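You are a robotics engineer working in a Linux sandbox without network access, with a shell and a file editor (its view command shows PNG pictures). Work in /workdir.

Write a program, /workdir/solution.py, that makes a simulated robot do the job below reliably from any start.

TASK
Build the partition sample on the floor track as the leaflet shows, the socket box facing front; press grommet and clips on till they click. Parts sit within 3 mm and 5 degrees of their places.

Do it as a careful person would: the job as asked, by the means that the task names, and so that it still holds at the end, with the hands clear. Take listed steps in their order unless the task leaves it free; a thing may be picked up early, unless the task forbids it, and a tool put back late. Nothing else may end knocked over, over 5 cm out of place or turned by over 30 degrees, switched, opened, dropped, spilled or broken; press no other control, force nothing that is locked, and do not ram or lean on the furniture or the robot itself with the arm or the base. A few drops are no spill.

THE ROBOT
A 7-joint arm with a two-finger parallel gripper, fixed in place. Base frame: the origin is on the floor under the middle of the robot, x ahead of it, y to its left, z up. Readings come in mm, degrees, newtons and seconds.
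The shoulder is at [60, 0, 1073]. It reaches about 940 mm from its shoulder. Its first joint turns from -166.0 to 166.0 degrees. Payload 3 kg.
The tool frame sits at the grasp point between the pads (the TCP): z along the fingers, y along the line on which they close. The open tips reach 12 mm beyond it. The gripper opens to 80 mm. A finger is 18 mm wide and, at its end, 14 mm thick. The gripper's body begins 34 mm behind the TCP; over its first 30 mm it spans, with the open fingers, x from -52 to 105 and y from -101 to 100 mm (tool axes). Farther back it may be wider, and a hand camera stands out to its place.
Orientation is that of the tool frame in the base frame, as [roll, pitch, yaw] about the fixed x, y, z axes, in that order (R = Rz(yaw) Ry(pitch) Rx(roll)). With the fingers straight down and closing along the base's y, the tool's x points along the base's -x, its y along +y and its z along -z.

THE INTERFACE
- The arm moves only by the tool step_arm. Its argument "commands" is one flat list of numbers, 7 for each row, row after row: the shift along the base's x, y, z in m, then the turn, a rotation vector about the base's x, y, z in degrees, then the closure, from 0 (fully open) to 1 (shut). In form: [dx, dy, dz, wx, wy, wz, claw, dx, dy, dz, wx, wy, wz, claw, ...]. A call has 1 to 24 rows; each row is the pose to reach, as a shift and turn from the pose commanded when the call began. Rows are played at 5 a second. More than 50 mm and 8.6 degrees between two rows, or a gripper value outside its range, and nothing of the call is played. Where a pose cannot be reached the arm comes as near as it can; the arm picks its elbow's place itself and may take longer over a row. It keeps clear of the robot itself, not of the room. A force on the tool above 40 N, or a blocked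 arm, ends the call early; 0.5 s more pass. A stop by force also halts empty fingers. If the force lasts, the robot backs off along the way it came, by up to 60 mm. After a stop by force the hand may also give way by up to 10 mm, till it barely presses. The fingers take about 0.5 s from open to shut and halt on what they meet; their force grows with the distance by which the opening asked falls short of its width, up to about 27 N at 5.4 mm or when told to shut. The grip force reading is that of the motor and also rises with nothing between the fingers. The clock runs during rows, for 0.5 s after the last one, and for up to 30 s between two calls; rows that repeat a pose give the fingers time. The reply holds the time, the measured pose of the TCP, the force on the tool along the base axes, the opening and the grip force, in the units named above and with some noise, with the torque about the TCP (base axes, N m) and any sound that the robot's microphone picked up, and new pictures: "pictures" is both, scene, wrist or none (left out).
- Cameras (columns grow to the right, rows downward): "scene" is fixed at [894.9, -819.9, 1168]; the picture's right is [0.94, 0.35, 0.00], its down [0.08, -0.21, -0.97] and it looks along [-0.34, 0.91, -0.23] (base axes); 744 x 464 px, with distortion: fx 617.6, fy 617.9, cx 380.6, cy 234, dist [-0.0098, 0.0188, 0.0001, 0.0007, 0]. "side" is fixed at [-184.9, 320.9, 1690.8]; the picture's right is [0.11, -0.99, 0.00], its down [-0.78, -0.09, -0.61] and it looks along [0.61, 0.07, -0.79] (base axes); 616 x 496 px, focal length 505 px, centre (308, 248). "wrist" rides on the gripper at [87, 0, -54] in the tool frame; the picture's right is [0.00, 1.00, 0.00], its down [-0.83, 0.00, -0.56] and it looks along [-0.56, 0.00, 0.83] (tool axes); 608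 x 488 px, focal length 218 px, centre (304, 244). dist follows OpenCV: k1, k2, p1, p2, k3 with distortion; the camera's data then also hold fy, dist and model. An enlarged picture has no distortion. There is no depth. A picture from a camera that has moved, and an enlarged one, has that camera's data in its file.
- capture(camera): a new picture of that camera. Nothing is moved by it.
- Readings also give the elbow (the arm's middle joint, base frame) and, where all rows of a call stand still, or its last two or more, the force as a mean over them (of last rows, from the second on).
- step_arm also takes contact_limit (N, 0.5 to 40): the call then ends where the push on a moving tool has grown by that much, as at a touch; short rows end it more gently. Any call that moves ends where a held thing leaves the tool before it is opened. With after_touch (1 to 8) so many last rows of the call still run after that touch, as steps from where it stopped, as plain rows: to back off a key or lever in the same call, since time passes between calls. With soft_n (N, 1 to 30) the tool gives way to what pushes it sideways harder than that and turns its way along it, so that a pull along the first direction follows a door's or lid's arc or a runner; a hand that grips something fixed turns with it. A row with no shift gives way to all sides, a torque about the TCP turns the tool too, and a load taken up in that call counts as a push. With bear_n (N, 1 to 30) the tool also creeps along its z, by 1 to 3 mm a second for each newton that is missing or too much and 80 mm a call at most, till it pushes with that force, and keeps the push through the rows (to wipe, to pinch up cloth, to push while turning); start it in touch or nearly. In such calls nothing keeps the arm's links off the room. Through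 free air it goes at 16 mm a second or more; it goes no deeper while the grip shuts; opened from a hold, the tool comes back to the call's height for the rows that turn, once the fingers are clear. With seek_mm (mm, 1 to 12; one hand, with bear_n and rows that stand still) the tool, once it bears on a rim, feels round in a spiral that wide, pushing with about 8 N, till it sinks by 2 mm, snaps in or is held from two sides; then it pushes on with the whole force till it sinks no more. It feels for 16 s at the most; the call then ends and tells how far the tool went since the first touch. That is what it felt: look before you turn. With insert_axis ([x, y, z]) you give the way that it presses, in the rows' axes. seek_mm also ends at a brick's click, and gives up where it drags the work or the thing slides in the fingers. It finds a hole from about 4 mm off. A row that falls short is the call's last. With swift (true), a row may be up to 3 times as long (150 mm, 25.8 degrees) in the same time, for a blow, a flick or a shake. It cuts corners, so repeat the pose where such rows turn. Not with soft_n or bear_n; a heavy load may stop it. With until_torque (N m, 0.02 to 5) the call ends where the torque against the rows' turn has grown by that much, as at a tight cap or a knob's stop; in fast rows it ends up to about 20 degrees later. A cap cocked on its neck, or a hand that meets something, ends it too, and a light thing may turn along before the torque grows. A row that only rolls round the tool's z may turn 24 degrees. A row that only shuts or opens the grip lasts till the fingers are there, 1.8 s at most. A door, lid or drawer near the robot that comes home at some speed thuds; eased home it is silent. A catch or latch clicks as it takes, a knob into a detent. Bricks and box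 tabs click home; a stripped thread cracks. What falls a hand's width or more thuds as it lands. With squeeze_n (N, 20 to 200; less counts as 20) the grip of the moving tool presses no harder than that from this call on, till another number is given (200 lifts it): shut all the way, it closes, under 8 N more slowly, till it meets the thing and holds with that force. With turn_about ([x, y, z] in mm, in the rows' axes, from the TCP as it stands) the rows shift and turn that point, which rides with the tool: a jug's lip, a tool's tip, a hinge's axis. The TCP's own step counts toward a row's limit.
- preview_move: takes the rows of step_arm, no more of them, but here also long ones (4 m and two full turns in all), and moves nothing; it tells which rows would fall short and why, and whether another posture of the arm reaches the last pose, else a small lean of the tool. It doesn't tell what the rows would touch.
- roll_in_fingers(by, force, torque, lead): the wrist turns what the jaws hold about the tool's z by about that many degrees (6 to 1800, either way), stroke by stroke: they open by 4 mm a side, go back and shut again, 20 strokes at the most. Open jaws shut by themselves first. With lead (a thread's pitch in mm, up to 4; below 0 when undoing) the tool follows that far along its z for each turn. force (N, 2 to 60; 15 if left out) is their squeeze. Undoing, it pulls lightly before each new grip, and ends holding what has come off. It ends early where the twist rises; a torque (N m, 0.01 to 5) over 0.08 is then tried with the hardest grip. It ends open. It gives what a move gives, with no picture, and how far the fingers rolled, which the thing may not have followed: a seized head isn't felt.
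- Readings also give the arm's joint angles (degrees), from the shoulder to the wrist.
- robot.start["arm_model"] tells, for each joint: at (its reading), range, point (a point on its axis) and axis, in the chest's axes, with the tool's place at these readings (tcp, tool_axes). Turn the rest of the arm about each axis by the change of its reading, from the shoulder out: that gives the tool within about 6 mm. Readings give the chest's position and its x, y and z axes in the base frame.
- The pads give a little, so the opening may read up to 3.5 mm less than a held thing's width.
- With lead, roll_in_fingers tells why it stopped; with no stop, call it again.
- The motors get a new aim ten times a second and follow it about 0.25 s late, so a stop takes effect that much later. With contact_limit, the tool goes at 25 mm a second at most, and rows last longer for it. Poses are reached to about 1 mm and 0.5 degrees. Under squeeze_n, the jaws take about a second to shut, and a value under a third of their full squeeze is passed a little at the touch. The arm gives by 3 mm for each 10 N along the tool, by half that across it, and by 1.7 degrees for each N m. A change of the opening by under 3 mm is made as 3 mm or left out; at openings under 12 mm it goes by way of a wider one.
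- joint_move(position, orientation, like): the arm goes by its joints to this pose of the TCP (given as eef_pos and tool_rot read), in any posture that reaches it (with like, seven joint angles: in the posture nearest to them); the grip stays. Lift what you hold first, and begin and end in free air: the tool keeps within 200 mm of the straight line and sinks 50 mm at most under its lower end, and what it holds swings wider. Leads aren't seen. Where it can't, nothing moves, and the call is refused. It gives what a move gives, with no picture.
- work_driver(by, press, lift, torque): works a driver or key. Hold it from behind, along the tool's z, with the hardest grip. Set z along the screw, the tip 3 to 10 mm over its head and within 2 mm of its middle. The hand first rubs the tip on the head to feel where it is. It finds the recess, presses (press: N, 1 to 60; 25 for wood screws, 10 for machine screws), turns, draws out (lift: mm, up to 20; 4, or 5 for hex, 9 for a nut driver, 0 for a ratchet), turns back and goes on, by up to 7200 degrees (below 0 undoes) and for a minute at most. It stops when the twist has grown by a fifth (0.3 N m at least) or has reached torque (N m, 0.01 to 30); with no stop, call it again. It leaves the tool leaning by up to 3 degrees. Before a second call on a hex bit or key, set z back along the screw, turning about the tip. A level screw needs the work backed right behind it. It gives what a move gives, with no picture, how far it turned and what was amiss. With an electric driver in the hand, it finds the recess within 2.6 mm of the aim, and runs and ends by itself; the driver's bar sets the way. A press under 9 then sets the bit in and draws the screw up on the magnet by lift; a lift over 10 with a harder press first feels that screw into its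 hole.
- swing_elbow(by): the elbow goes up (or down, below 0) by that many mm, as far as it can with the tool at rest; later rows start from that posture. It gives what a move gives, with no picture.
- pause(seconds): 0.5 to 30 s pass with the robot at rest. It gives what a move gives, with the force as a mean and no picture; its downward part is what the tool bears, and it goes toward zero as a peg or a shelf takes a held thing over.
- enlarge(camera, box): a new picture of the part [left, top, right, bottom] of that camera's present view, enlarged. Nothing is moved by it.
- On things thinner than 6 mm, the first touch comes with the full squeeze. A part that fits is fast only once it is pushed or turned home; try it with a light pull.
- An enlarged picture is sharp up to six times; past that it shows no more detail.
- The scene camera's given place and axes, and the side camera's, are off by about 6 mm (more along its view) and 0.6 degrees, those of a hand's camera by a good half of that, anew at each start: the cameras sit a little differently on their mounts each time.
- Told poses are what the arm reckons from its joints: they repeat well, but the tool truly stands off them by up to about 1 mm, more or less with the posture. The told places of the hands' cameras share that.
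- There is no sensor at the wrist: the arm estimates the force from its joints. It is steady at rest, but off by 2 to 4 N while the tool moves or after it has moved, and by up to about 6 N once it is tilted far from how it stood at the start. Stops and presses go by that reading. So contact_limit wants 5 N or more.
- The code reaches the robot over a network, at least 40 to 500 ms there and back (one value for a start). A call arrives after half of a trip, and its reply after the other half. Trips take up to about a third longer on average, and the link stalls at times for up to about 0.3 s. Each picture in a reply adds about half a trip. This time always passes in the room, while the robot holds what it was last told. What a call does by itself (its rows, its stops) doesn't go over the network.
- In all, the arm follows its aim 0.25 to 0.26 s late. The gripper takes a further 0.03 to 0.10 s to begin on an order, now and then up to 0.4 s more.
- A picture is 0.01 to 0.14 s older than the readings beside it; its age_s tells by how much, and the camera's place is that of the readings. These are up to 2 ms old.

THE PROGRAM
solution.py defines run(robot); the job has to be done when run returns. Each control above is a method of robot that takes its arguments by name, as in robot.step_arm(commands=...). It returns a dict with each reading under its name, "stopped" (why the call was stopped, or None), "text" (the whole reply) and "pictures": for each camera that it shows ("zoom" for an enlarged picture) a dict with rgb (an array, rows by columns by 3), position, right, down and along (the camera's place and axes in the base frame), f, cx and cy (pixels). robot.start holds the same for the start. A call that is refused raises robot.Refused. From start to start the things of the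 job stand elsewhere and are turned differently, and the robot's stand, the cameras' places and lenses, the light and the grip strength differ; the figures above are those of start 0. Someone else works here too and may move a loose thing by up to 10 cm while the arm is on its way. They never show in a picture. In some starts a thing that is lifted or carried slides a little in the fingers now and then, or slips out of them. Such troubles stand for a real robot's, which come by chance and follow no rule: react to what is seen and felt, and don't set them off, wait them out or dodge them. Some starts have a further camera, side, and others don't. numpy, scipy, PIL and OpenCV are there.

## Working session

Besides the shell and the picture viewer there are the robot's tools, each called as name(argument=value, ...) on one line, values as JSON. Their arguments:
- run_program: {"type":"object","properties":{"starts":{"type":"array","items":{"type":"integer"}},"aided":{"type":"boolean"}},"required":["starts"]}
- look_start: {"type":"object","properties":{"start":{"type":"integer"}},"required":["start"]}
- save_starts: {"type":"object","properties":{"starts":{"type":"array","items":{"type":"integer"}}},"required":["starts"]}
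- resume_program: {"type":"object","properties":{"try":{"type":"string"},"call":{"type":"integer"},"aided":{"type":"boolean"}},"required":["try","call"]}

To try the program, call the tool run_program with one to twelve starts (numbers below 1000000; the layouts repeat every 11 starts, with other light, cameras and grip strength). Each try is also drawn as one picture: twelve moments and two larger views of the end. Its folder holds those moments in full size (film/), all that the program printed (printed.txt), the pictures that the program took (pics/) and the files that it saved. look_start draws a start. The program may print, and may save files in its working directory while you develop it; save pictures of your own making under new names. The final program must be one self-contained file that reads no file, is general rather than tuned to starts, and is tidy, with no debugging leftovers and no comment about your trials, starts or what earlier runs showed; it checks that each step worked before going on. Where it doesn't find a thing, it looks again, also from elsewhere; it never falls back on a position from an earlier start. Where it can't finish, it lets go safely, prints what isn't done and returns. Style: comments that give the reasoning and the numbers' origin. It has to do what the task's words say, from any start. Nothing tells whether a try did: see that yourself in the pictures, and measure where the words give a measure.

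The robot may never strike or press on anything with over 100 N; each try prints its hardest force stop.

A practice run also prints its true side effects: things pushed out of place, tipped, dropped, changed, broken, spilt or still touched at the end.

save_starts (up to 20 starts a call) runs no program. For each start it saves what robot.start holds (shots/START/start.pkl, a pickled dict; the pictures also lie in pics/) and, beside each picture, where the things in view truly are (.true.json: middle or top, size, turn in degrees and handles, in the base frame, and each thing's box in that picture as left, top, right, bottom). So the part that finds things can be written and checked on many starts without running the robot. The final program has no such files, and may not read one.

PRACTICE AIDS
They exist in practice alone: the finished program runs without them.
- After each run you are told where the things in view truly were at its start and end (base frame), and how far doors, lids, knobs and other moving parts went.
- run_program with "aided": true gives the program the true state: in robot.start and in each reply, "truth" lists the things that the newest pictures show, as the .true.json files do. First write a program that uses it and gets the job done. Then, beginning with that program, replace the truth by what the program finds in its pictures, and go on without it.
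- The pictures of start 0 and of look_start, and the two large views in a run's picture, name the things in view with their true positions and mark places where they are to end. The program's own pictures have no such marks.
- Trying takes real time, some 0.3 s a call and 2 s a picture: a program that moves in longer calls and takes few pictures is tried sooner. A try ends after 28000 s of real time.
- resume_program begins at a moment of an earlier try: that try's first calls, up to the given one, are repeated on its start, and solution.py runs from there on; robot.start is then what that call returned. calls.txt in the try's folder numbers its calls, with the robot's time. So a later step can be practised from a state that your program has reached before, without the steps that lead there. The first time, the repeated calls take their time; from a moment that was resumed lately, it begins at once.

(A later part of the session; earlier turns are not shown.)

```bash
cd /workdir && cat src/a_head.py src/b_shape.py src/c_parts.py
```

```text
"""Builds the partition sample as its leaflet shows."""
import collections
import contextlib
import functools
import itertools

import cv2
import numpy as np
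from scipy import ndimage
from scipy.spatial import ConvexHull
from scipy.spatial.transform import Rotation

# ---------------------------------------------------------------------------
# Poses: 4 x 4 matrices, millimetres and degrees.
# ---------------------------------------------------------------------------


def shift(x=0.0, y=0.0, z=0.0):
    T = np.eye(4)
    T[:3, 3] = x, y, z
    return T


def turn(axis, angle):
    T = np.eye(4)
    T[:3, :3] = Rotation.from_euler(axis, angle, degrees=True).as_matrix()
    return T


def twist(six):
    """The pose of a shift and a rotation vector (radians)."""
    T = shift(*six[:3])
    T[:3, :3] = Rotation.from_rotvec(six[3:6]).as_matrix()
    return T


def untwist(T):
    return np.r_[T[:3, 3], Rotation.from_matrix(T[:3, :3]).as_rotvec()]


def inv(T):
    out = np.eye(4)
    out[:3, :3] = T[:3, :3].T
    out[:3, 3] = -T[:3, :3].T @ T[:3, 3]
    return out


def moved(pose, axes, move):
    """A pose after a move given in other axes. It is squared up, as rounding errors would multiply."""
    return twist(untwist(pose @ axes @ move @ inv(axes)))


def apply(T, points):
    return np.asarray(points, float) @ T[:3, :3].T + T[:3, 3]


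def apart(A, B):
    """Distance and angle between two poses."""
    six = untwist(inv(A) @ B)
    return np.linalg.norm(six[:3]), np.degrees(np.linalg.norm(six[3:]))


def between(A, B, share):
    """The pose that share of the straight way from A to B."""
    T = A @ twist(np.r_[0, 0, 0, untwist(inv(A) @ B)[3:] * share])
    T[:3, 3] = A[:3, 3] + (B[:3, 3] - A[:3, 3]) * share
    return T


def straight(start, end, step):
    """Poses that lead straight to end, step mm and as many degrees (6 at the most) apart; none if it is there."""
    way, angle = apart(start, end)
    n = int(np.ceil(max(way / step, angle / min(6, step)) - 1e-3))
    return [between(start, end, (i + 1) / n) for i in range(n)]


def heading(vector):
    return np.degrees(np.arctan2(vector[1], vector[0]))


def unit(v):
    return v / (np.linalg.norm(v, axis=-1, keepdims=True) + 1e-12)


# ---------------------------------------------------------------------------
# Shapes: convex solids (for hiding and for collisions) and the edges that a
# camera can see on them.
# ---------------------------------------------------------------------------


def block(xs, ys, zs):
    return np.array(list(itertools.product(xs, ys, zs)), float)


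def drum(radius, zs, x=0.0, y=0.0):
    a = np.radians(np.arange(0, 360, 22.5))
    return np.array([(x + radius * c, y + radius * s, z)
                     for z in zs for c, s in zip(np.cos(a), np.sin(a))])


def both(value):
    return -value, value


def path(points, closed=False):
    """The straight edges that join these points in turn."""
    points = list(points)
    return list(zip(points, points[1:] + points[:1] if closed else points[1:]))


def frame(xs, ys, z):
    """The four edges of a level rectangle."""
    return path([(xs[0], ys[0], z), (xs[1], ys[0], z), (xs[1], ys[1], z), (xs[0], ys[1], z)], True)


def posts(corners, zs):
    return [((x, y, zs[0]), (x, y, zs[1])) for x, y in corners]


def cage(xs, ys, zs):
    """The twelve edges of a block."""
    return frame(xs, ys, zs[0]) + frame(xs, ys, zs[1]) + posts(itertools.product(xs, ys), zs)


class Shape:
    """solids: corner lists; lines: pairs of ends; rings: (x, y, z, radius), level;
    tubes: (x, y, radius, low, high), upright, of which only the outline shows."""

    def __init__(self, solids, lines=(), rings=(), tubes=(), spacing=3.0, trim=1.5):
        self.solids, self.tubes, self.spacing = solids, tubes, spacing
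        self.faces = [np.unique(ConvexHull(s).equations.round(6), axis=0) for s in solids]
        self.corners = np.vstack(solids)
        self.low, self.high = self.corners.min(0), self.corners.max(0)
        self.middle = (self.low + self.high) / 2
        self.radius = np.linalg.norm(self.corners - self.middle, axis=1).max()
        self.inner = np.vstack([share * solid + (1 - share) * solid.mean(0) for solid in solids for share in (0.4, 0.8)])
        marks = [np.zeros((0, 7))]
        for a, b in np.array(lines, float):
            length = np.linalg.norm(b - a)
            n = max(1, int((length - 2 * trim) / spacing))
            at = trim + (np.arange(n) + 0.5) / n * (length - 2 * trim)
            marks.append(np.c_[a + np.outer(at, unit(b - a)), np.tile(unit(b - a), (n, 1)), np.full(n, len(marks))])
        for x, y, z, r in rings:
            a = np.linspace(0, 2 * np.pi, max(12, int(4 * np.pi * r / spacing)), endpoint=False)
            marks.append(np.c_[x + r * np.cos(a), y + r * np.sin(a), z + 0 * a,
                               -np.sin(a), np.cos(a), 0 * a, np.full(len(a), len(marks))])
        self.marks = np.vstack(marks)

    def hull(self):
        return Shape([self.corners])

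    def core(self):
        return Shape([self.middle + 0.8 * (self.corners - self.middle)])

    def skeleton(self):
        """Points along the solids' edges: two convex bodies can only meet at one of these."""
        points = []
        for solid in self.solids:
            hull = ConvexHull(solid)
            for face, corners in enumerate(hull.simplices):
                for k, other in enumerate(hull.neighbors[face]):
                    if other > face and hull.equations[face, :3] @ hull.equations[other, :3] < 0.999:
                        a, b = solid[np.delete(corners, k)]
                        length = np.linalg.norm(b - a)
                        points.append(np.linspace(a, b, 2 + int(length / max(4, length / 24))))
        return np.unique(np.vstack(points).round(2), axis=0)

    def edges(self, eye):
        """Points on the edges and their directions, for an eye at this place in the shape's frame."""
        marks = [self.marks]
        for x, y, r, low, high in self.tubes:
            far = np.hypot(eye[0] - x, eye[1] - y)
            z = np.arange(low + 1, high - 0.9, self.spacing / 2)
            for a in both(np.arccos(r / far)) if far > 1.5 * r else ():
                a += np.arctan2(eye[1] - y, eye[0] - x)
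                marks.append(np.c_[np.tile([x + r * np.cos(a), y + r * np.sin(a)], (len(z), 1)), z,
                                   np.tile([0, 0, 1, 0], (len(z), 1))])
        marks = np.vstack(marks)
        return marks[:, :3], marks[:, 3:6], marks[:, 6]

    def cut(self, eye, points, grow):
        """Where each ray from the eye (0) through a point (1) first meets the shape; inf if never."""
        rays = points - eye
        first = np.full(len(points), np.inf)
        for faces in self.faces:
            start = faces[:, :3] @ eye + faces[:, 3] - grow
            slope = rays @ faces[:, :3].T
            at = -start / np.where(np.abs(slope) < 1e-9, 1e-9, slope)
            enter = np.where(slope < -1e-9, at, 0).max(1)
            leave = np.where(slope >= -1e-9, at, np.inf).min(1)
            first = np.where(enter < leave, np.minimum(first, enter), first)
        return first

    def faces_eye(self, eye, points):
        """Which of the shape's own points show. The edges of a face that is seen at under
        2 degrees (0.5 mm in 15) don't count: they run into the outline and would be matched with it."""
        seen = self.cut(eye, points, -0.12) >= 1
        seen[seen] = (1 - self.cut(eye, points[seen], 0.5)) * np.linalg.norm(points[seen] - eye, axis=1) < 15
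        return seen

    def gap(self, points):
        """How far each point lies outside the shape (a little low near corners)."""
        return np.min([(points @ f[:, :3].T + f[:, 3]).max(1) for f in self.faces], axis=0)


class Thing:
    """A shape at a pose in the base frame, or in the tool's frame while it is held."""

    def __init__(self, shape, pose, held=False):
        self.shape, self.pose, self.held = shape, pose, held

    def pose_in(self, view):
        return view.tool @ self.pose if self.held else self.pose

    @property
    def middle(self):
        return apply(self.pose, self.shape.middle)


def clearance(things, others, enough=30.0):
    """The smallest gap between two sets of things, enough at the most; it is negative
    where they overlap, and not worked out any further below -4."""
    least = enough
    for a, b in itertools.product(things, others):
        if least < -4:
            break
        if np.linalg.norm(a.middle - b.middle) > a.shape.radius + b.shape.radius + least:
            continue
        for one, two in ((a, b), (b, a)):
            points = apply(inv(two.pose) @ one.pose, one.shape.skeleton)
            points = points[((points > two.shape.low - least) & (points < two.shape.high + least)).all(1)]
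            if len(points):
                least = min(least, two.shape.gap(points).min())
    return least


def lowest(things):
    return min(apply(t.pose, t.shape.corners)[:, 2].min() for t in things)


# The hand in the tool's frame: the data sheet's figures, rounded outward.
PALM = Shape([
    np.vstack([block(both(21), both(102), [-34]), block(both(32), both(102), [-108])]),
    block((-53, -25), both(18), (-84, -42)),
    block((-46, 46), (-90, 46), (-260, -108)),
    block((-20, 45), (40, 105), (-125, -75))])
CAMERA = Shape([block((74, 113), both(22), (-88, -48)),
                np.vstack([block([28], both(8), (-103, -87)), block([80], both(8), (-84, -68))])])


@functools.lru_cache(maxsize=None)
def fingers(width):
    solids = []
    for side in both(1):
        def ys(inner, outer):
            return side * (width / 2 + inner), side * (width / 2 + outer)
        solids += [block(both(9), ys(0, 14), (-6, 12)),
                   np.vstack([block(both(9), ys(5, 14), [-6]), block(both(10.5), ys(11, 25), [-23])]),
                   block(both(10.5), ys(10, 25), (-34, -23))]
    return Shape(solids)


def hand_at(tool, width):
    return [Thing(shape, tool) for shape in (fingers(round(width)), PALM, CAMERA)]


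# ---------------------------------------------------------------------------
# The kit. Sizes were measured on enlarged pictures of the parts. Each shape has
# its origin in the middle of its foot and stands as it does in the finished
# sample: x along the track to the right, y to the back, z up.
# ---------------------------------------------------------------------------

PLATE = 18.0             # thickness of the floor track's plate; the sample's origin is on top of it
SHELF = 8.0              # the rack and the holder carry their parts this high over the bench


def make_base():
    solids = [block(both(165), both(70), (-PLATE, 0)), block(both(131), both(25), (0, 2))]
    lines = frame(both(165), both(70), 0)
    for s in both(1):
        solids += [
            block(both(131), (s * 24.8, s * 26.4), (0, 28)),                       # the track's flange
            np.vstack([block(both(132), (s * 40.2, s * 50.2), (0, 16)),            # the board's rail
                       block(both(132), (s * 42.8, s * 47.8), [20])]),
            np.vstack([block((s * 18.1, s * 92.9), both(24.8), (2, 17)),           # the block of a bay
                       block((s * 20, s * 91), both(24.8), [20])]),
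            block((s * 129.1, s * 132), both(24.8), (2, 21))]                      # the track's end
        solids += [block((s * 132, s * 141), (t * 26.5, t * 50.2), (0, 22)) for t in both(1)]
        lines += [((-130, s * y, 20), (130, s * y, 20)) for y in (42.8, 47.8)]
        lines += [((s * x, -23, z), (s * x, 23, z)) for x, z in ((18.1, 17), (20, 20), (91, 20), (92.9, 17))]
    screws = [(x, y, 0.8, 3.9) for x in both(154) for y in both(59)]
    return Shape(solids, lines, screws, spacing=4)


def make_leaflet():
    """An A3 sheet that leans back."""
    sheet = np.array([(-210, -96.5, 0), (210, -96.5, 0), (210, 48, 265), (-210, 48, 265)])
    return Shape([np.vstack([sheet, sheet + (0, 2, 0)])], path(sheet, True), spacing=6)


def make_rack():
    """A plate with three posts at each end, which leave two slots for the boards."""
    bodies = [(both(90), both(55), (0, SHELF))]
    bodies += [((s * 60, s * 80), ys, (SHELF, 30)) for s in both(1) for ys in ((-52, -39.5), both(25), (39.5, 52))]
    return Shape([block(*body) for body in bodies], [edge for xs, ys, zs in bodies for edge in frame(xs, ys, zs[1])])


def make_stud():
    """A channel that opens toward +x."""
    x, y, lip, t, top = 17.5, 24, 17, 1.5, 130
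    solids = [block((-x, t - x), both(y), (0, top))]
    for s in both(1):
        solids += [block(both(x), (s * y, s * (y - t)), (0, top)), block((x - t, x), (s * y, s * lip), (0, top))]
    outer = [(x, lip), (x, y), (-x, y), (-x, -y), (x, -y), (x, -lip)]
    inner = [(x - t, lip), (x - t, y - t), (t - x, y - t), (t - x, t - y), (x - t, t - y), (x - t, -lip)]
    lines = posts(outer + [inner[0], inner[-1]], (0, top))
    for outline, z in itertools.product((outer, inner), (0, top)):
        lines += path((a, b, z) for a, b in outline)
    return Shape(solids, lines, spacing=2.5, trim=1)


def make_box():
    """Open toward -y, with the conduit's collar on top."""
    body = both(37), both(23.5), (0, 72)
    return Shape([block(*body), drum(14.1, (72, 85))], cage(*body), [(0, 0, 85, 14.1)], [(0, 0, 14.1, 72, 85)])


def make_wool():
    """Its edges are rounded, so they show a little inside its size."""
    body = both(36), both(22.5), (0, 105.5)
    return Shape([block(*body)], cage(*body), trim=6)


def make_head():
    """A channel that opens downward, with capped ends, the grommet's hole and two pins for the clips."""
    x, y, top = 131, 26.5, 27
    solids = [block(both(x), both(y), (top - 2, top))] + [drum(2.5, (top, 34), at) for at in both(100)]
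    for s in both(1):
        solids += [block(both(x), (s * y, s * (y - 1.6)), (0, top)), block((s * x, s * (x - 1.6)), both(y), (12, top))]
    lines = frame(both(x), both(y), top) + posts(itertools.product(both(x), both(y)), (0, top))
    lines += [((-x, s, 0), (x, s, 0)) for s in both(y)]
    return Shape(solids, lines, [(55.5, 0, z, 13.1) for z in (top, top - 2)] + [(at, 0, top, 2.5) for at in both(100)])


def make_grommet():
    rings = [(0, 0, z, r) for z, r in ((16, 17.5), (16, 13), (7, 17.5), (0, 13))]
    return Shape([drum(17.5, (7, 16)), drum(13, (0, 7))], (), rings, [(0, 0, 17.5, 7, 16), (0, 0, 13, 0, 7)], spacing=2)


def make_conduit():
    rings = [(0, 0, z, r) for z in (0, 90) for r in (10, 7.9)]
    return Shape([drum(10, (0, 90))], (), rings, [(0, 0, 10, 0, 90)])


def make_board(window):
    body = both(131), both(6.25), (0, 134)
    lines = cage(*body)
    for y in body[1] if window else ():
        lines += path([(21, y, 29), (90, y, 29), (90, y, 91), (21, y, 91)], True)
    return Shape([block(*body)], lines, spacing=4)


def make_clip():
    """A bridge across the partition; its legs taper at their ends."""
    x, y, inner, back, top = 11, 44.6, 40.4, 20, 31
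    solids = [block(both(x), both(y), (back, top))]
    outline = [(-y, 0), (-y, top), (y, top), (y, 0), (y - 1, 0), (inner, 8), (inner, back),
               (-inner, back), (-inner, 8), (1 - y, 0)]
    lines = [((-x, a, b), (x, a, b)) for a, b in outline[:4]]
    for s in both(1):
        solids.append(np.vstack([block(both(x), (s * y, s * inner), (8, back)),
                                 block(both(x), (s * y, s * (y - 1)), [0])]))
        lines += [edge for edge in path(((s * x, a, b) for a, b in outline), True)
                  if np.linalg.norm(np.subtract(*edge)) > 3]
    return Shape(solids, lines, [(0, 0, top, 3.1)], spacing=2, trim=1)


# Two parallel faces that the pads can take: they close along the y of axes; xs and zs bound the
# faces. A round one may be turned about the part's z. cost says how much worse it is than the best.
Pinch = collections.namedtuple('Pinch', 'axes width xs zs cost round', defaults=(0.0, False))
ALONG_X, ALONG_Y, ALONG_Z = turn('z', 90), np.eye(4), turn('x', 90)


class Kind:
    """A sort of part. twins: the turns about its middle that leave it the same. rests: the turns
    with which it lies still on the bench. heft: how much a grip off its middle matters. stub: how much
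    of its height is a stub on top (or below, under 0), which its outline hardly shows.
    perches: turns with which it can be stood up to take it anew, and those from which to let it go.
    colour: the logarithms of red and blue over green, and of green, less those of the bench."""

    def __init__(self, name, shape, colour, pinches=(), twins=(), rests=(), heft=1.0, stub=0.0, perches=()):
        self.name, self.shape, self.colour, self.pinches = name, shape, colour, pinches
        self.heft, self.stub, self.perches = heft, stub, list(perches)
        middle = shift(*shape.middle)
        self.twins = [np.eye(4)] + [middle @ twin @ inv(middle) for twin in twins]
        self.rests = [np.eye(4)] + list(rests)
        # The same, but telling twins apart: they differ for a hand that holds the part.
        turns = [rest @ twin for rest in self.rests for twin in self.twins]
        self.lies = list({tuple(turned[2, :3].round(2) + 0.0): turned for turned in turns[::-1]}.values())

    def lookalikes(self):
        """The square turns about its middle that leave its outline much the same, one of each set of twins."""
        size = self.shape.high - self.shape.low - (0, 0, abs(self.stub))
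        middle, found = shift(*self.shape.middle) @ shift(z=-self.stub / 2), []
        for vector in sorted(Rotation.create_group('O').as_rotvec(), key=np.linalg.norm):
            way = middle @ twist(np.r_[0, 0, 0, vector]) @ inv(middle)
            if np.abs(np.abs(way[:3, :3] @ size) - size).max() < 15 and all(
                    apart(way @ twin, other)[1] > 5 for twin in self.twins for other in found):
                found.append(way)
        return found

    def resting(self, turned):
        """The pose of a part so turned that touches z = 0 from above, its middle over the origin."""
        pose = turned @ shift(*-self.shape.middle)
        return shift(z=-apply(pose, self.shape.corners)[:, 2].min()) @ pose


HALF_X, HALF_Y, HALF_Z = (turn(axis, 180) for axis in 'xyz')
SPINS = [turn('z', angle) for angle in range(30, 360, 30)]
BASE = Kind('floor track', make_base(), None, twins=[HALF_Z])
LEAFLET = Kind('leaflet', make_leaflet(), (-0.07, 0.12, 0.45))
PROP = Shape([np.vstack([LEAFLET.shape.corners, block(both(210), [96.5], [0])])])           # the room behind it
HOLDER = Kind("conduit's holder", Shape([block(both(28), both(28), (0, 26))], cage(both(28), both(28), (0, 26))), None)
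RACK = Kind('rack', make_rack(), None, twins=[HALF_Z])
SLOTS = [shift(0, y, SHELF) for y in both(32)]           # where boards stand in it
STUD = Kind('stud', make_stud(), (-0.05, 0.06, 0.0),
            [Pinch(ALONG_Y, 48, both(17.5), (0, 130))]
            + [Pinch(ALONG_X, 35, lip, (0, 130), 1.0) for lip in ((17, 24), (-24, -17))],
            [HALF_X], [turn('y', 90), turn('y', -90), turn('x', 90)])
WOOL = Kind('wool', make_wool(), (0.01, -0.23, 0.1),
            [Pinch(ALONG_Y, 46, both(34), (2, 105)), Pinch(ALONG_X, 73, both(21), (2, 105), 2.0)],
            [HALF_X, HALF_Y, HALF_Z], [turn('x', 90), turn('y', 90)], 0.5)
BOX = Kind('box', make_box(), (-0.52, 0.62, -0.3),
           [Pinch(ALONG_Y, 47, both(37), (68.5, 72)), Pinch(ALONG_X, 74, both(23.5), (0, 72), 2.5),
            Pinch(ALONG_Y, 28.2, both(4), (72, 85), 2.5, True)],
           [], [turn('x', 90), turn('x', -90), turn('y', 90), turn('y', -90)], stub=13)
# On end, the head track tips over its web at 3 degrees. It is let go leaning that way, so as not to rock into it.
HEAD = Kind('head track', make_head(), (-0.09, 0.14, 0.4),
            [Pinch(ALONG_Y, 53, both(131), (0, 27))]
            + [Pinch(shift(z=13.5) @ ALONG_Z, 27, both(90), flange, 2.0) for flange in ((23, 26.5), (-26.5, -23))],
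            [], [turn('x', 90), turn('x', -90), HALF_X], 2.0, 7,
            [(turn('y', 90 * s), [turn('y', 91.2 * s)]) for s in both(1)])
GROMMET = Kind('grommet', make_grommet(), (-0.09, 0.14, -0.55),
               [Pinch(ALONG_Y, 35, both(5), (7, 16), 0.0, True)], SPINS, [HALF_X, turn('x', 90)], stub=-7)
CONDUIT = Kind('conduit', make_conduit(), (-0.05, 0.09, 0.25), [Pinch(ALONG_Y, 20, both(5), (0, 90), 0.0, True)],
               SPINS + [HALF_X] + [HALF_X @ spin for spin in SPINS], [turn('x', 90)], 0.5)
GREEN = Kind('green board', make_board(True), (-0.33, 0.05, -0.15),
             [Pinch(ALONG_Y, 12.5, both(131), (92, 134))], heft=2.0)
PINK = Kind('pink board', make_board(False), (0.17, 0.16, -0.15),
            [Pinch(ALONG_Y, 12.5, both(131), (92, 134))], heft=2.0)
BOARDS, ROUND = (GREEN, PINK), (GROMMET, CONDUIT)
CLIP = Kind('clip', make_clip(), (0.38, -0.54, 0.1),
            [Pinch(ALONG_X, 22, both(44.6), (20, 31)), Pinch(shift(z=25.5) @ ALONG_Z, 11, both(11), both(40))]
            + [Pinch(shift(y=y), 4.2, both(11), (3, 20), 1.0) for y in both(42.5)],
            [HALF_Z], [turn('y', 90), HALF_Y], 0.2)

# The leaflet's steps, in its order. entry: how far above its place a part first meets the sample.
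# guides: the parts that it has to fit between or onto, and along: in which of x and y they bind it.
# loose: how far above its place the fingers let go of it, as there is no room for them lower down.
Place = collections.namedtuple('Place', 'name kind pose entry guides along loose clicks',
                               defaults=((), (1, 1), 0.0, False))
STUDS = 'left stud', 'middle stud', 'right stud'
PLACES = [
    Place('left stud', STUD, shift(-111, 0, 2), 26),
    Place('middle stud', STUD, shift(0, 0, 2), 26),
    Place('right stud', STUD, shift(111, 0, 2) @ HALF_Z, 26),
    Place('wool', WOOL, shift(-55.5, 0, 20), 112, STUDS[:2], (1, 0)),
    Place('socket box', BOX, shift(55.5, 0, 20), 112, STUDS[1:], (1, 0)),
    Place('head track', HEAD, shift(0, 0, 107), 25, STUDS[::2]),
    Place('grommet', GROMMET, shift(55.5, 0, 127), 7, ['head track'], loose=2, clicks=True),
    Place('conduit', CONDUIT, shift(55.5, 0, 92), 51, ['grommet']),
    Place('green board', GREEN, shift(0, -33.3, 0), 134, loose=14),
    Place('pink board', PINK, shift(0, 33.3, 0), 134, loose=14),
    Place('left clip', CLIP, shift(-100, 0, 114), 20, ['head track'], loose=5, clicks=True),
    Place('right clip', CLIP, shift(100, 0, 114), 20, ['head track'], loose=5, clicks=True)]
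PLACE = {place.name: place for place in PLACES}


class Part(Thing):
    def __init__(self, kind, pose):
        super().__init__(kind.shape, pose)
        self.kind = kind
```

```bash
cd /workdir && cat src/d_view.py src/e_find.py
```

```text
# ---------------------------------------------------------------------------
# Seeing: a shape's edges are laid over the pictures and moved till they match.
# ---------------------------------------------------------------------------


def camera_of(picture):
    pose = shift(*picture['position'])
    axes = np.array([picture[k] for k in ('right', 'down', 'along')]).T
    pose[:3, :3] = Rotation.from_matrix(axes).as_matrix()
    return pose


class Mount:
    """How the hand camera truly sits against its told pose: a shift and a rotation vector."""

    def __init__(self):
        self.six = np.zeros(6)
        self.spread = np.r_[[4.0] * 3, [np.radians(0.4)] * 3]     # from the data sheet
        self.tint = np.zeros(3)         # the bench's colour in its pictures


class View:
    """One picture by the hand camera, with the tool's pose and the opening at that time."""

    def __init__(self, picture, mount, tool, width):
        self.rgb = np.ascontiguousarray(picture['rgb'])
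        self.f, self.centre = picture['f'], np.array([picture['cx'], picture['cy']])
        self.told = camera_of(picture)
        self.mount, self.tool, self.width = mount, tool, width
        self.nudge = np.zeros(3)        # how far the arm truly stood off its reckoning
        self.hand = hand_at(tool, width)[:2]

    def image(self):
        """The logarithm makes an edge in shadow count like one in the light."""
        return np.log(self.rgb.astype(np.float32) + 25)

    def grain(self):
        """The picture's noise, as the typical slope left after smoothing."""
        slope = np.diff(cv2.GaussianBlur(self.image, (0, 0), 1.2), axis=1)
        return float(np.median(np.linalg.norm(slope, axis=2)))

    @property
    def camera(self):
        return shift(*self.nudge) @ self.told @ twist(self.mount.six)

    def project(self, points):
        """Pixel places (0, 0 is the middle of the first pixel) and depths."""
        local = apply(inv(self.camera), points)
        depth = local[..., 2]
        return self.centre - 0.5 + self.f * local[..., :2] / np.maximum(depth, 1e-3)[..., None], depth

    def inside(self, pixels, margin=2):
        rows, columns = self.rgb.shape[:2]
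        return ((pixels >= margin) & (pixels <= (columns - 1 - margin, rows - 1 - margin))).all(-1)

    def shows(self, points, things):
        """Which of these points are in the picture and hidden neither by things nor by the hand."""
        pixels, depth = self.project(points)
        seen = (depth > 20) & self.inside(pixels, 4)
        seen[seen] = ~self.hidden(points[seen], things, -0.3)
        seen[seen] = ~self.hidden(points[seen], self.hand, 1.5)
        return seen

    def hidden(self, points, things, grow):
        """Which points have one of these things between them and the camera."""
        eye = self.camera[:3, 3]
        out = np.zeros(len(points), bool)
        rays = unit(points - eye)
        for thing in things if len(points) else ():
            pose = thing.pose_in(self)
            to = apply(pose, thing.shape.middle) - eye
            near = (np.linalg.norm(np.cross(rays, to), axis=1) < thing.shape.radius + abs(grow)) & ~out
            if near.any():
                back = inv(pose)
                out[near] = thing.shape.cut(apply(back, eye), apply(back, points[near]), grow) < 1
        return out


def read(image, pixels):
    """The picture's values at these places (rows by columns by 2), interpolated."""
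    pixels = pixels.astype(np.float32)
    return cv2.remap(image, pixels[..., 0], pixels[..., 1], cv2.INTER_LINEAR, borderMode=cv2.BORDER_REPLICATE)


class Trace:
    """The picture's edges that lie within reach (mm) of a thing's own edges, looked for across them."""

    def __init__(self, thing, view, others, reach):
        self.thing, self.view = thing, view
        pose = thing.pose_in(view)
        eye = apply(inv(pose), view.camera[:3, 3])
        local, along, line = thing.shape.edges(eye)
        points = apply(pose, local)
        pixels, depth = view.project(points)
        tangent = view.project(apply(pose, local + along))[0] - pixels
        scale = view.f / np.maximum(depth, 1)
        # An edge that points at the camera has no direction in the picture.
        keep = np.linalg.norm(tangent, axis=1) > 0.2 * scale
        keep[keep] = view.shows(points[keep], [])
        keep[keep] = thing.shape.faces_eye(eye, local[keep])
        self.offered = int(keep.sum())
        keep[keep] = ~view.hidden(points[keep], [o for o in others if o is not thing], -0.3)
        self.local, self.line, self.pixels, self.scale = local[keep], line[keep], pixels[keep], scale[keep]
        self.count = int(keep.sum())
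        if not self.count:
            return
        tangent = unit(tangent[keep])
        self.normal = tangent[:, ::-1] * (-1, 1)
        half = int(np.clip(reach * np.median(self.scale), 2, 80)) + 3
        across = np.arange(-half, half + 1.0)
        profile = np.mean([read(view.image, (self.pixels + step * tangent)[:, None]
                                + across[:, None] * self.normal[:, None]) for step in range(-3, 4)], axis=0)
        # The logarithm tells an edge's strength, but would put its place too far on the dark side.
        strength, slope = (np.linalg.norm(ndimage.gaussian_filter1d(values, 0.9, axis=1, order=1), axis=2)
                           for values in (profile, np.exp(profile)))
        left, mid, right = slope[:, :-2], slope[:, 1:-1], slope[:, 2:]
        floor = max(0.008, 2.2 * view.grain)
        strength = strength[:, 1:-1] * ((mid > left) & (mid >= right) & (strength[:, 1:-1] > floor))
        place = across[1:-1] + 0.5 * (left - right) / np.minimum(left - 2 * mid + right, -1e-9)
        best = np.argsort(-strength, axis=1)[:, :4 + half // 8]
        strength = np.take_along_axis(strength, best, 1)
        self.offsets = np.take_along_axis(place, best, 1)
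        self.trust = strength ** 2 / (strength ** 2 + (2 * floor) ** 2)

    def match(self, slack):
        """For each point: the miss (mm) to the likeliest edge, its weight, and the point in the camera's frame."""
        view = self.view
        seen = apply(inv(view.camera) @ self.thing.pose_in(view), self.local)
        pixels = view.centre - 0.5 + view.f * seen[:, :2] / seen[:, 2:]
        misses = (self.offsets - ((pixels - self.pixels) * self.normal).sum(1)[:, None]) / self.scale[:, None]
        slack = np.maximum(slack, 0.8 / self.scale)[:, None]
        weights = self.trust * np.exp(-0.5 * np.minimum((misses / slack) ** 2, 60))
        best = weights.argmax(1)[:, None]
        return np.take_along_axis(misses, best, 1)[:, 0], np.take_along_axis(weights, best, 1)[:, 0], seen

    def slopes(self, seen):
        """How a shift of each point, in the camera's frame, moves it across its edge."""
        return np.c_[self.normal, -(self.normal * seen[:, :2]).sum(1) / seen[:, 2]]


Agreement = collections.namedtuple('Agreement', 'share count offered')


def agreement(thing, views, others=(), slack=0.5):
    """The share of a thing's visible edges that the pictures bear out, how many points
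    were judged, and how many would have been without the others in the way."""
    traces = [Trace(thing, view, others, 2 * slack) for view in views]
    count = sum(t.count for t in traces)
    share = float(sum(t.match(slack)[1].sum() for t in traces if t.count)) / max(count, 1)
    return Agreement(share, count, sum(t.offered for t in traces))


def search(thing, axes, moves, views, others=(), reach=15.0, slack=0.8):
    """Tries many moves of a thing at once (poses in axes) and makes the best, or among equals the shortest."""
    score = -0.002 * np.linalg.norm(moves[:, :3, 3], axis=1)
    for view in views:
        trace = Trace(thing, view, others, reach)
        some = np.arange(0, trace.count, 1 + trace.count // 150)
        if not trace.count:
            continue
        poses = inv(view.camera) @ thing.pose_in(view) @ axes @ moves @ inv(axes)
        seen = trace.local[some] @ poses[:, :3, :3].transpose(0, 2, 1) + poses[:, None, :3, 3]
        pixels = view.centre - 0.5 + view.f * seen[..., :2] / np.maximum(seen[..., 2:], 1)
        across = ((pixels - trace.pixels[some]) * trace.normal[some]).sum(-1)
        misses = (trace.offsets[some] - across[..., None]) / trace.scale[some, None] / slack
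        score += (trace.trust[some] / (1 + misses ** 2)).max(-1).mean(-1)
    thing.pose = moved(thing.pose, axes, moves[np.argmax(score)])


def fit(jobs, views, others=(), slacks=(2.0, 1.0, 0.5, 0.25), mount=None, wobble=0.0):
    """Moves things till their edges lie on those in the pictures.

    jobs: (thing, frame, spread): the thing may shift along and turn about the axes of frame
    (given in the thing's own), by about spread (three mm, three degrees).
    With mount, the camera's seat is fitted too; wobble (mm) lets each view stand off its told place."""
    spread = [np.r_[s[:3], np.radians(s[3:])] for _, _, s in jobs]
    spread = np.concatenate(spread + [mount.spread if mount else np.zeros(6), np.full(3 * len(views), wobble)])
    stiffness = 1 / np.maximum(spread, 1e-7) ** 2
    state = np.zeros(len(spread))
    seat = 6 * len(jobs)
    if mount:
        state[seat:seat + 6] = mount.six
    if wobble:
        state[seat + 6:] = np.concatenate([v.nudge for v in views])
    for slack in slacks:
        traces = [(j, k, Trace(job[0], v, others, 2.5 * slack))
                  for j, job in enumerate(jobs) for k, v in enumerate(views)]
        for _ in range(4):
            if wobble:       # a view that stands far off was matched wrongly and must not drag the others
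                stiffness[seat + 6:] = 1 / (wobble ** 2 + np.repeat([v.nudge @ v.nudge / 3 for v in views], 3))
            normal, pull = np.diag(stiffness), -stiffness * state
            for j, k, trace in traces:
                if not trace.count:
                    continue
                thing, axes, _ = jobs[j]
                miss, weight, seen = trace.match(slack)
                slope = trace.slopes(seen)
                camera = trace.view.camera
                own = slope @ (inv(camera) @ thing.pose_in(trace.view) @ axes)[:3, :3]
                rows = np.c_[own, np.cross(apply(inv(axes), trace.local), own),
                             -slope, -np.cross(seen, slope), -(slope @ camera[:3, :3].T) * (not thing.held)]
                index = np.r_[6 * j + np.arange(6), seat + np.arange(6), seat + 6 + 3 * k + np.arange(3)]
                # Neighbouring points share their errors: about 15 mm of edge make one measurement.
                weight = weight * thing.shape.spacing / 15 / np.maximum(0.5 * slack, 0.4 / trace.scale) ** 2
                normal[np.ix_(index, index)] += rows.T @ (rows * weight[:, None])
                pull[index] += rows.T @ (weight * miss)
            step = np.linalg.solve(normal, pull)
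            state += step
            for j, (thing, axes, _) in enumerate(jobs):
                thing.pose = moved(thing.pose, axes, twist(step[6 * j:6 * j + 6]))
            if mount:
                mount.six = state[seat:seat + 6].copy()
            for k, view in enumerate(views if wobble else ()):
                view.nudge = state[seat + 6 + 3 * k:][:3].copy()


# ---------------------------------------------------------------------------
# Finding a part without knowing where it is. The pictures are laid flat at the
# height of its top edges, where they agree only on what really is that high.
# ---------------------------------------------------------------------------

DIRECTIONS = 12


def streak(angle):
    """A filter for edges that run this way: a slope across them, a mean along them."""
    y, x = np.mgrid[-4:5, -4:5]
    along, across = x * np.cos(angle) + y * np.sin(angle), y * np.cos(angle) - x * np.sin(angle)
    kernel = across * np.exp(-0.5 * (across / 0.8) ** 2 - 0.5 * (along / 2) ** 2)
    return (kernel / (kernel * across).sum()).astype(np.float32)


STREAKS = [streak(np.pi * k / DIRECTIONS) for k in range(DIRECTIONS)]


def streaks(image):
    """For each direction, how clearly (0 to 1) an edge runs that way. A speck has edges every way, which cancel."""
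    slopes = [cv2.filter2D(image, -1, kernel) for kernel in STREAKS]
    slopes = np.sqrt([np.einsum('ijk,ijk->ij', s, s) for s in slopes])
    slopes = np.maximum(0, slopes - np.roll(slopes, DIRECTIONS // 2, 0) - 0.008)
    return slopes / (slopes + 0.04)


def edge_maps(views, things, grid, cell):
    """For each direction, how clearly (0 to 255) the views show an edge at each point of a level grid."""
    total = np.zeros((DIRECTIONS,) + grid.shape[:2], np.float32)
    count = np.full(grid.shape[:2], 0.4, np.float32)        # so that what only one view shows counts less
    for view in views:
        coarse = grid[::4, ::4]
        seen = view.shows(coarse.reshape(-1, 3), things).reshape(coarse.shape[:2])
        seen = seen.repeat(4, 0).repeat(4, 1)[:len(grid), :grid.shape[1]]
        if seen.sum() < 100:
            continue
        part = ndimage.find_objects(seen.astype(int))[0]
        pixels, depth = view.project(grid[part])
        blur = 0.4 * cell * view.f / np.median(depth[seen[part]])
        for k, edges in enumerate(streaks(read(cv2.GaussianBlur(view.image, (0, 0), max(blur, 0.3)), pixels))):
            total[k][part] += cv2.dilate(edges, np.ones((3, 3))) * seen[part]
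        count[part] += seen[part]
    return (255 * total / count).astype(np.uint8)


def stencil(shape, rest):
    """The level edges of a shape at rest that show from above: points, and their directions (radians)."""
    eye = apply(inv(rest), (0, 0, 3000))
    local, along, _ = shape.edges(eye)
    points, along = apply(rest, local), along @ rest[:3, :3].T
    keep = (shape.cut(eye, local, -0.12) >= 1) & (np.abs(along[:, 2]) < 0.2)
    points, along = points[keep], along[keep]
    points[:, 2] = 3 * np.round((points[:, 2] - points[:, 2].max()) / 3) + points[:, 2].max()
    heights, counts = np.unique(points[:, 2], return_counts=True)
    keep = np.flatnonzero(np.isin(points[:, 2], heights[counts > 0.3 * counts.max()]))
    keep = keep[np.linspace(0, len(keep) - 1, min(len(keep), 56)).astype(int)]
    return points[keep], np.arctan2(along[keep, 1], along[keep, 0])


def scan(shape, rest, views, things, floor, half, most):
    """The poses at which a shape best matches the views. It rests on the level pose floor,
    within half (x, y) of its origin, turned any way."""
    points, angles = stencil(shape, rest)
    radius = np.linalg.norm(points[:, :2], axis=1).max()
    cell = np.clip(radius / 55, 1.6, 4)
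    rim = int(radius / cell) + 2
    nx, ny = (int(h / cell) for h in half)
    xs, ys = np.meshgrid(np.arange(-nx - rim, nx + rim + 1) * cell, np.arange(-ny - rim, ny + rim + 1) * cell)
    maps = {z: edge_maps(views, things, apply(floor, np.dstack([xs, ys, z + 0 * xs])), cell) for z in set(points[:, 2])}
    best = np.zeros((2 * ny + 1, 2 * nx + 1), np.uint16)
    best_yaw = np.zeros(best.shape)
    for yaw in np.linspace(0, 360, max(48, int(np.pi * radius / cell)), endpoint=False):
        cells = np.round(apply(turn('z', yaw), points)[:, :2] / cell).astype(int) + rim
        ways = np.round((angles + np.radians(yaw)) * DIRECTIONS / np.pi).astype(int) % DIRECTIONS
        score = np.zeros_like(best)
        for (x, y), way, z in zip(cells, ways, points[:, 2]):
            score += maps[z][way, y:y + 2 * ny + 1, x:x + 2 * nx + 1]
        best_yaw[score > best] = yaw
        np.maximum(best, score, out=best)
    peaks = np.argwhere((best == ndimage.maximum_filter(best, 7)) & (best > 10 * len(points)))
    peaks = peaks[np.argsort(-best[tuple(peaks.T)].astype(int))[:most]]
    return [floor @ shift((x - nx) * cell, (y - ny) * cell) @ turn('z', best_yaw[y, x]) @ rest for y, x in peaks]


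def hues(values, mount):
    """A picture's values in the terms of Kind.colour."""
    return (values - mount.tint) @ np.array([[1, 0, 0], [-1, -1, 1], [0, 1, 0]])


def colours(points, views, things):
    """The colours that the views show at these points."""
    found = [np.zeros((0, 3))]
    for view in views:
        seen = points[view.shows(points, things)]
        if len(seen):
            found.append(hues(read(view.image, view.project(seen)[0][None])[0], view.mount))
    return np.vstack(found)


def resemblance(seen, colour):
    """1 for the same colour. Shade changes the brightness much, and a strong colour more than a pale one."""
    hue = 0.07 + 0.22 * np.hypot(*colour[:2])
    return np.exp(-0.5 * (((seen - colour) / (hue, hue, 0.45)) ** 2).sum(-1))


def likeness(part, views, others):
    """The share of a part's outline that is filled with its own colour."""
    if part.kind.colour is None:
        return 1.0
    seen = colours(apply(part.pose, part.shape.inner), views, [o for o in others if o is not part])
    return float(resemblance(seen, part.kind.colour).sum() / (len(seen) + 1))


def worth(part, views, others, slack=0.7):
    """How well the views bear a part out. Where it is nearly hidden, chance can match what is left."""
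    share, count, offered = agreement(part, views, others, slack)
    return share * min(1, count / (0.3 * offered + 15)) * min(1, 0.4 + 2 * likeness(part, views, others))


# Chance matches score under the first figure, a part that is there mostly over the second.
DOUBTFUL, SURE = 0.42, 0.6


def level_axes(thing):
    """The room's axes at a thing's middle, in its own frame."""
    return inv(thing.pose) @ shift(*thing.middle)


def seat(part, views, others, reach=4.0):
    """Fits a part that stands on something level, within reach (mm) of where it is thought to be."""
    steps = np.linspace(-reach, reach, 9)
    moves = np.array([shift(x, y) @ turn('z', np.degrees(arc / part.shape.radius))
                      for x, y, arc in block(steps, steps, steps)])
    search(part, level_axes(part), moves, views, others, 2 * reach, reach / 5)
    fit([(part, level_axes(part), (2, 2, 0.3, 0.02, 0.02, 2))], views, others, (1.2, 0.8, 0.4))


def locate(part, views, others):
    """Fits a part that may sit on something, askew or too high; False if the views don't bear it out."""
    others = [other for other in others if other is not part]
    tips = np.degrees(np.linspace(-14, 14, 15) / max(part.shape.radius, 40))     # its ends by 14 mm either way
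    moves = np.array([shift(z=lift) @ turn('xy', (a, b)) for lift, a, b in block(range(0, 25, 2), tips, tips)])
    options = [Thing(part.shape, shift(z=lift) @ part.pose) for lift in (0, 0, 0, 5, 10, 20)]
    search(options[0], np.eye(4), moves, views, others, 30, 1.5)
    for k, option in enumerate(options):
        fit([(option, level_axes(option), (3, 3, 3, 3, 3, 3))], views, others, (6, 4)[:2 * (k > 1)] + (2, 1, 0.5, 0.25))
    # A board's foot, hidden by its rail, would otherwise settle on the rail's edges and cut through it.
    shares = [agreement(option, views, others, 0.7).share - 0.002 * apart(part.pose, option.pose)[0] for option in options]
    cuts = np.array([np.clip(-clearance([option], others, 0), 1.5, 4) for option in options])
    shares -= 0.1 * (cuts - cuts.min())
    part.pose = options[np.argmax(shares)].pose
    return max(shares) > DOUBTFUL + 0.05


def has_slid(part, views, others):
    """A long part that has been moved along itself, by up to 100 mm, still matches with its sides."""
    axis, others = np.eye(3)[np.argmax(part.shape.high - part.shape.low)], [o for o in others if o is not part]
    if abs(part.pose[2, :3] @ axis) > 0.5:
        return False
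    seen = (agreement(Thing(part.shape, part.pose @ shift(*way * axis)), views, others, 1.0) for way in range(-100, 101, 2))
    merits = [count * (share - DOUBTFUL) for share, count, _ in seen]
    trace('slide', part.kind.name, '%.0f %.0f' % (merits[50], max(merits[:49] + merits[52:]))) if max(merits[:49] + merits[52:]) > merits[50] else 0  # DEV
    return max(merits) > 1.15 * merits[50] + 10


def lugs_show(box, views, others):
    """Only the brass lugs in its open face tell a box's front; they are yellow where its back is blue."""
    seen = colours(apply(box.pose, block(both(30.5), [-23.5], (37, 40, 43))), views, others + [box])
    return np.clip((0.3 - seen[:, 1]) / 0.2, -1, 1).sum() / 4


def turn_right_way(part, views, others):
    """Most parts look nearly the same turned end for end. Picks the way that fits, and says
    by how much it is better: 2 and more is clear."""
    ways = [Thing(part.shape, pose) for pose in (part.pose, moved(part.pose, level_axes(part), HALF_Z))]
    if part.kind is PINK or any(apart(part.pose @ twin, ways[1].pose)[1] < 5 for twin in part.kind.twins):
        return np.inf
    if part.kind is BOX:
        lead = lugs_show(ways[0], views, others) - lugs_show(ways[1], views, others)
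    else:
        scores = [agreement(way, views, others, 0.7) for way in ways]
        lead = (scores[0].share - scores[1].share) * np.sqrt(scores[0].count)
    part.pose = ways[int(lead < 0)].pose
    return abs(lead)


def is_new(part, things):
    """False for a part that would share its edges with a known one of its kind."""
    alike = [Thing(t.shape.core, t.pose) for t in things if t.shape is part.shape]
    return clearance([Thing(part.shape.hull, part.pose)], alike, 0) >= 0


def has_room(part, things):
    return clearance([part], things, -4) >= -4 and is_new(part, things)


def hunt(kind, rests, views, things, floor, half, wanted=1):
    """Parts of a kind that the views seem to show clear of the known things, the surest first."""
    hopes = []
    for rest in rests:
        parts = (Part(kind, pose) for pose in scan(kind.shape, rest, views, things, floor, half, 300))
        parts = (part for part in parts if likeness(part, views, things) > 0.08 and has_room(part, things))
        hopes += [(worth(part, views, things, 1.5), part) for part in itertools.islice(parts, 20 + 10 * wanted)]
    hopes = [part for _, part in sorted(hopes, key=lambda hope: -hope[0])[:2 + 3 * wanted]]
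    for part in hopes:
        seat(part, views, things, max(5, part.shape.radius / 16))
        turn_right_way(part, views, things)
        seat(part, views, things)
    found = []
    for score, part in sorted([(worth(part, views, things), part) for part in hopes], key=lambda hope: -hope[0]):
        if has_room(part, things + found):
            trace('hunt', kind.name, '%.2f' % score, part.middle, 'like %.2f' % likeness(part, views, things))  # DEV
            if score > DOUBTFUL:
                found.append(part)
    return found


NUDGES = np.array([shift(*way) for way in block(np.arange(-12, 13, 1.5), np.arange(-12, 13, 1.5), range(-12, 13, 4))])


def calibrate(base, views, others, mount, height=None):
    """Fits the camera's seat, and the floor track with it; height is the plate's, if it has been felt.
    The track has many parallel edges, so each view is first matched by itself; then they are drawn together."""
    views = [view for view in views if agreement(base, [view], others).count > 200]
    base.pose = shift(z=(height or base.pose[2, 3]) - base.pose[2, 3]) @ base.pose
    job = base, np.eye(4), (8, 8, 0.02 if height else 8, 0.005, 0.005, 3)
    for _ in range(2):
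        for view in views:
            alone = Thing(base.shape, base.pose)
            search(alone, np.eye(4), NUDGES, [view], others, 16, 1.2)
            view.nudge = view.nudge + base.pose[:3, 3] - alone.pose[:3, 3]
        fit([job], views, others, (1.5, 1), mount, 4)
        fit([job], views, others, (1, 0.7), mount, 1)
        for view in views:
            view.nudge = np.zeros(3)
        fit([job], views, others, (3, 2, 1, 0.5, 0.25), mount, 0.4)


def turn_to_front(base, views, others):
    """The plate is the same at both sides but for the word FRONT, which makes its patch uneven."""
    word = block(np.arange(-26, 26, 1.3), (-64, -61.5, -59), [0.2])
    ways = [base.pose, base.pose @ HALF_Z]
    patches = [[colours(apply(way, word), [view], others + [base])[:, 2] for view in views] for way in ways]
    uneven = [np.median([patch.std() for patch in side if len(patch) > 80] or [0.08]) for side in patches]
    trace('front', uneven)  # DEV
    base.pose = ways[int(np.argmax(uneven))]
```

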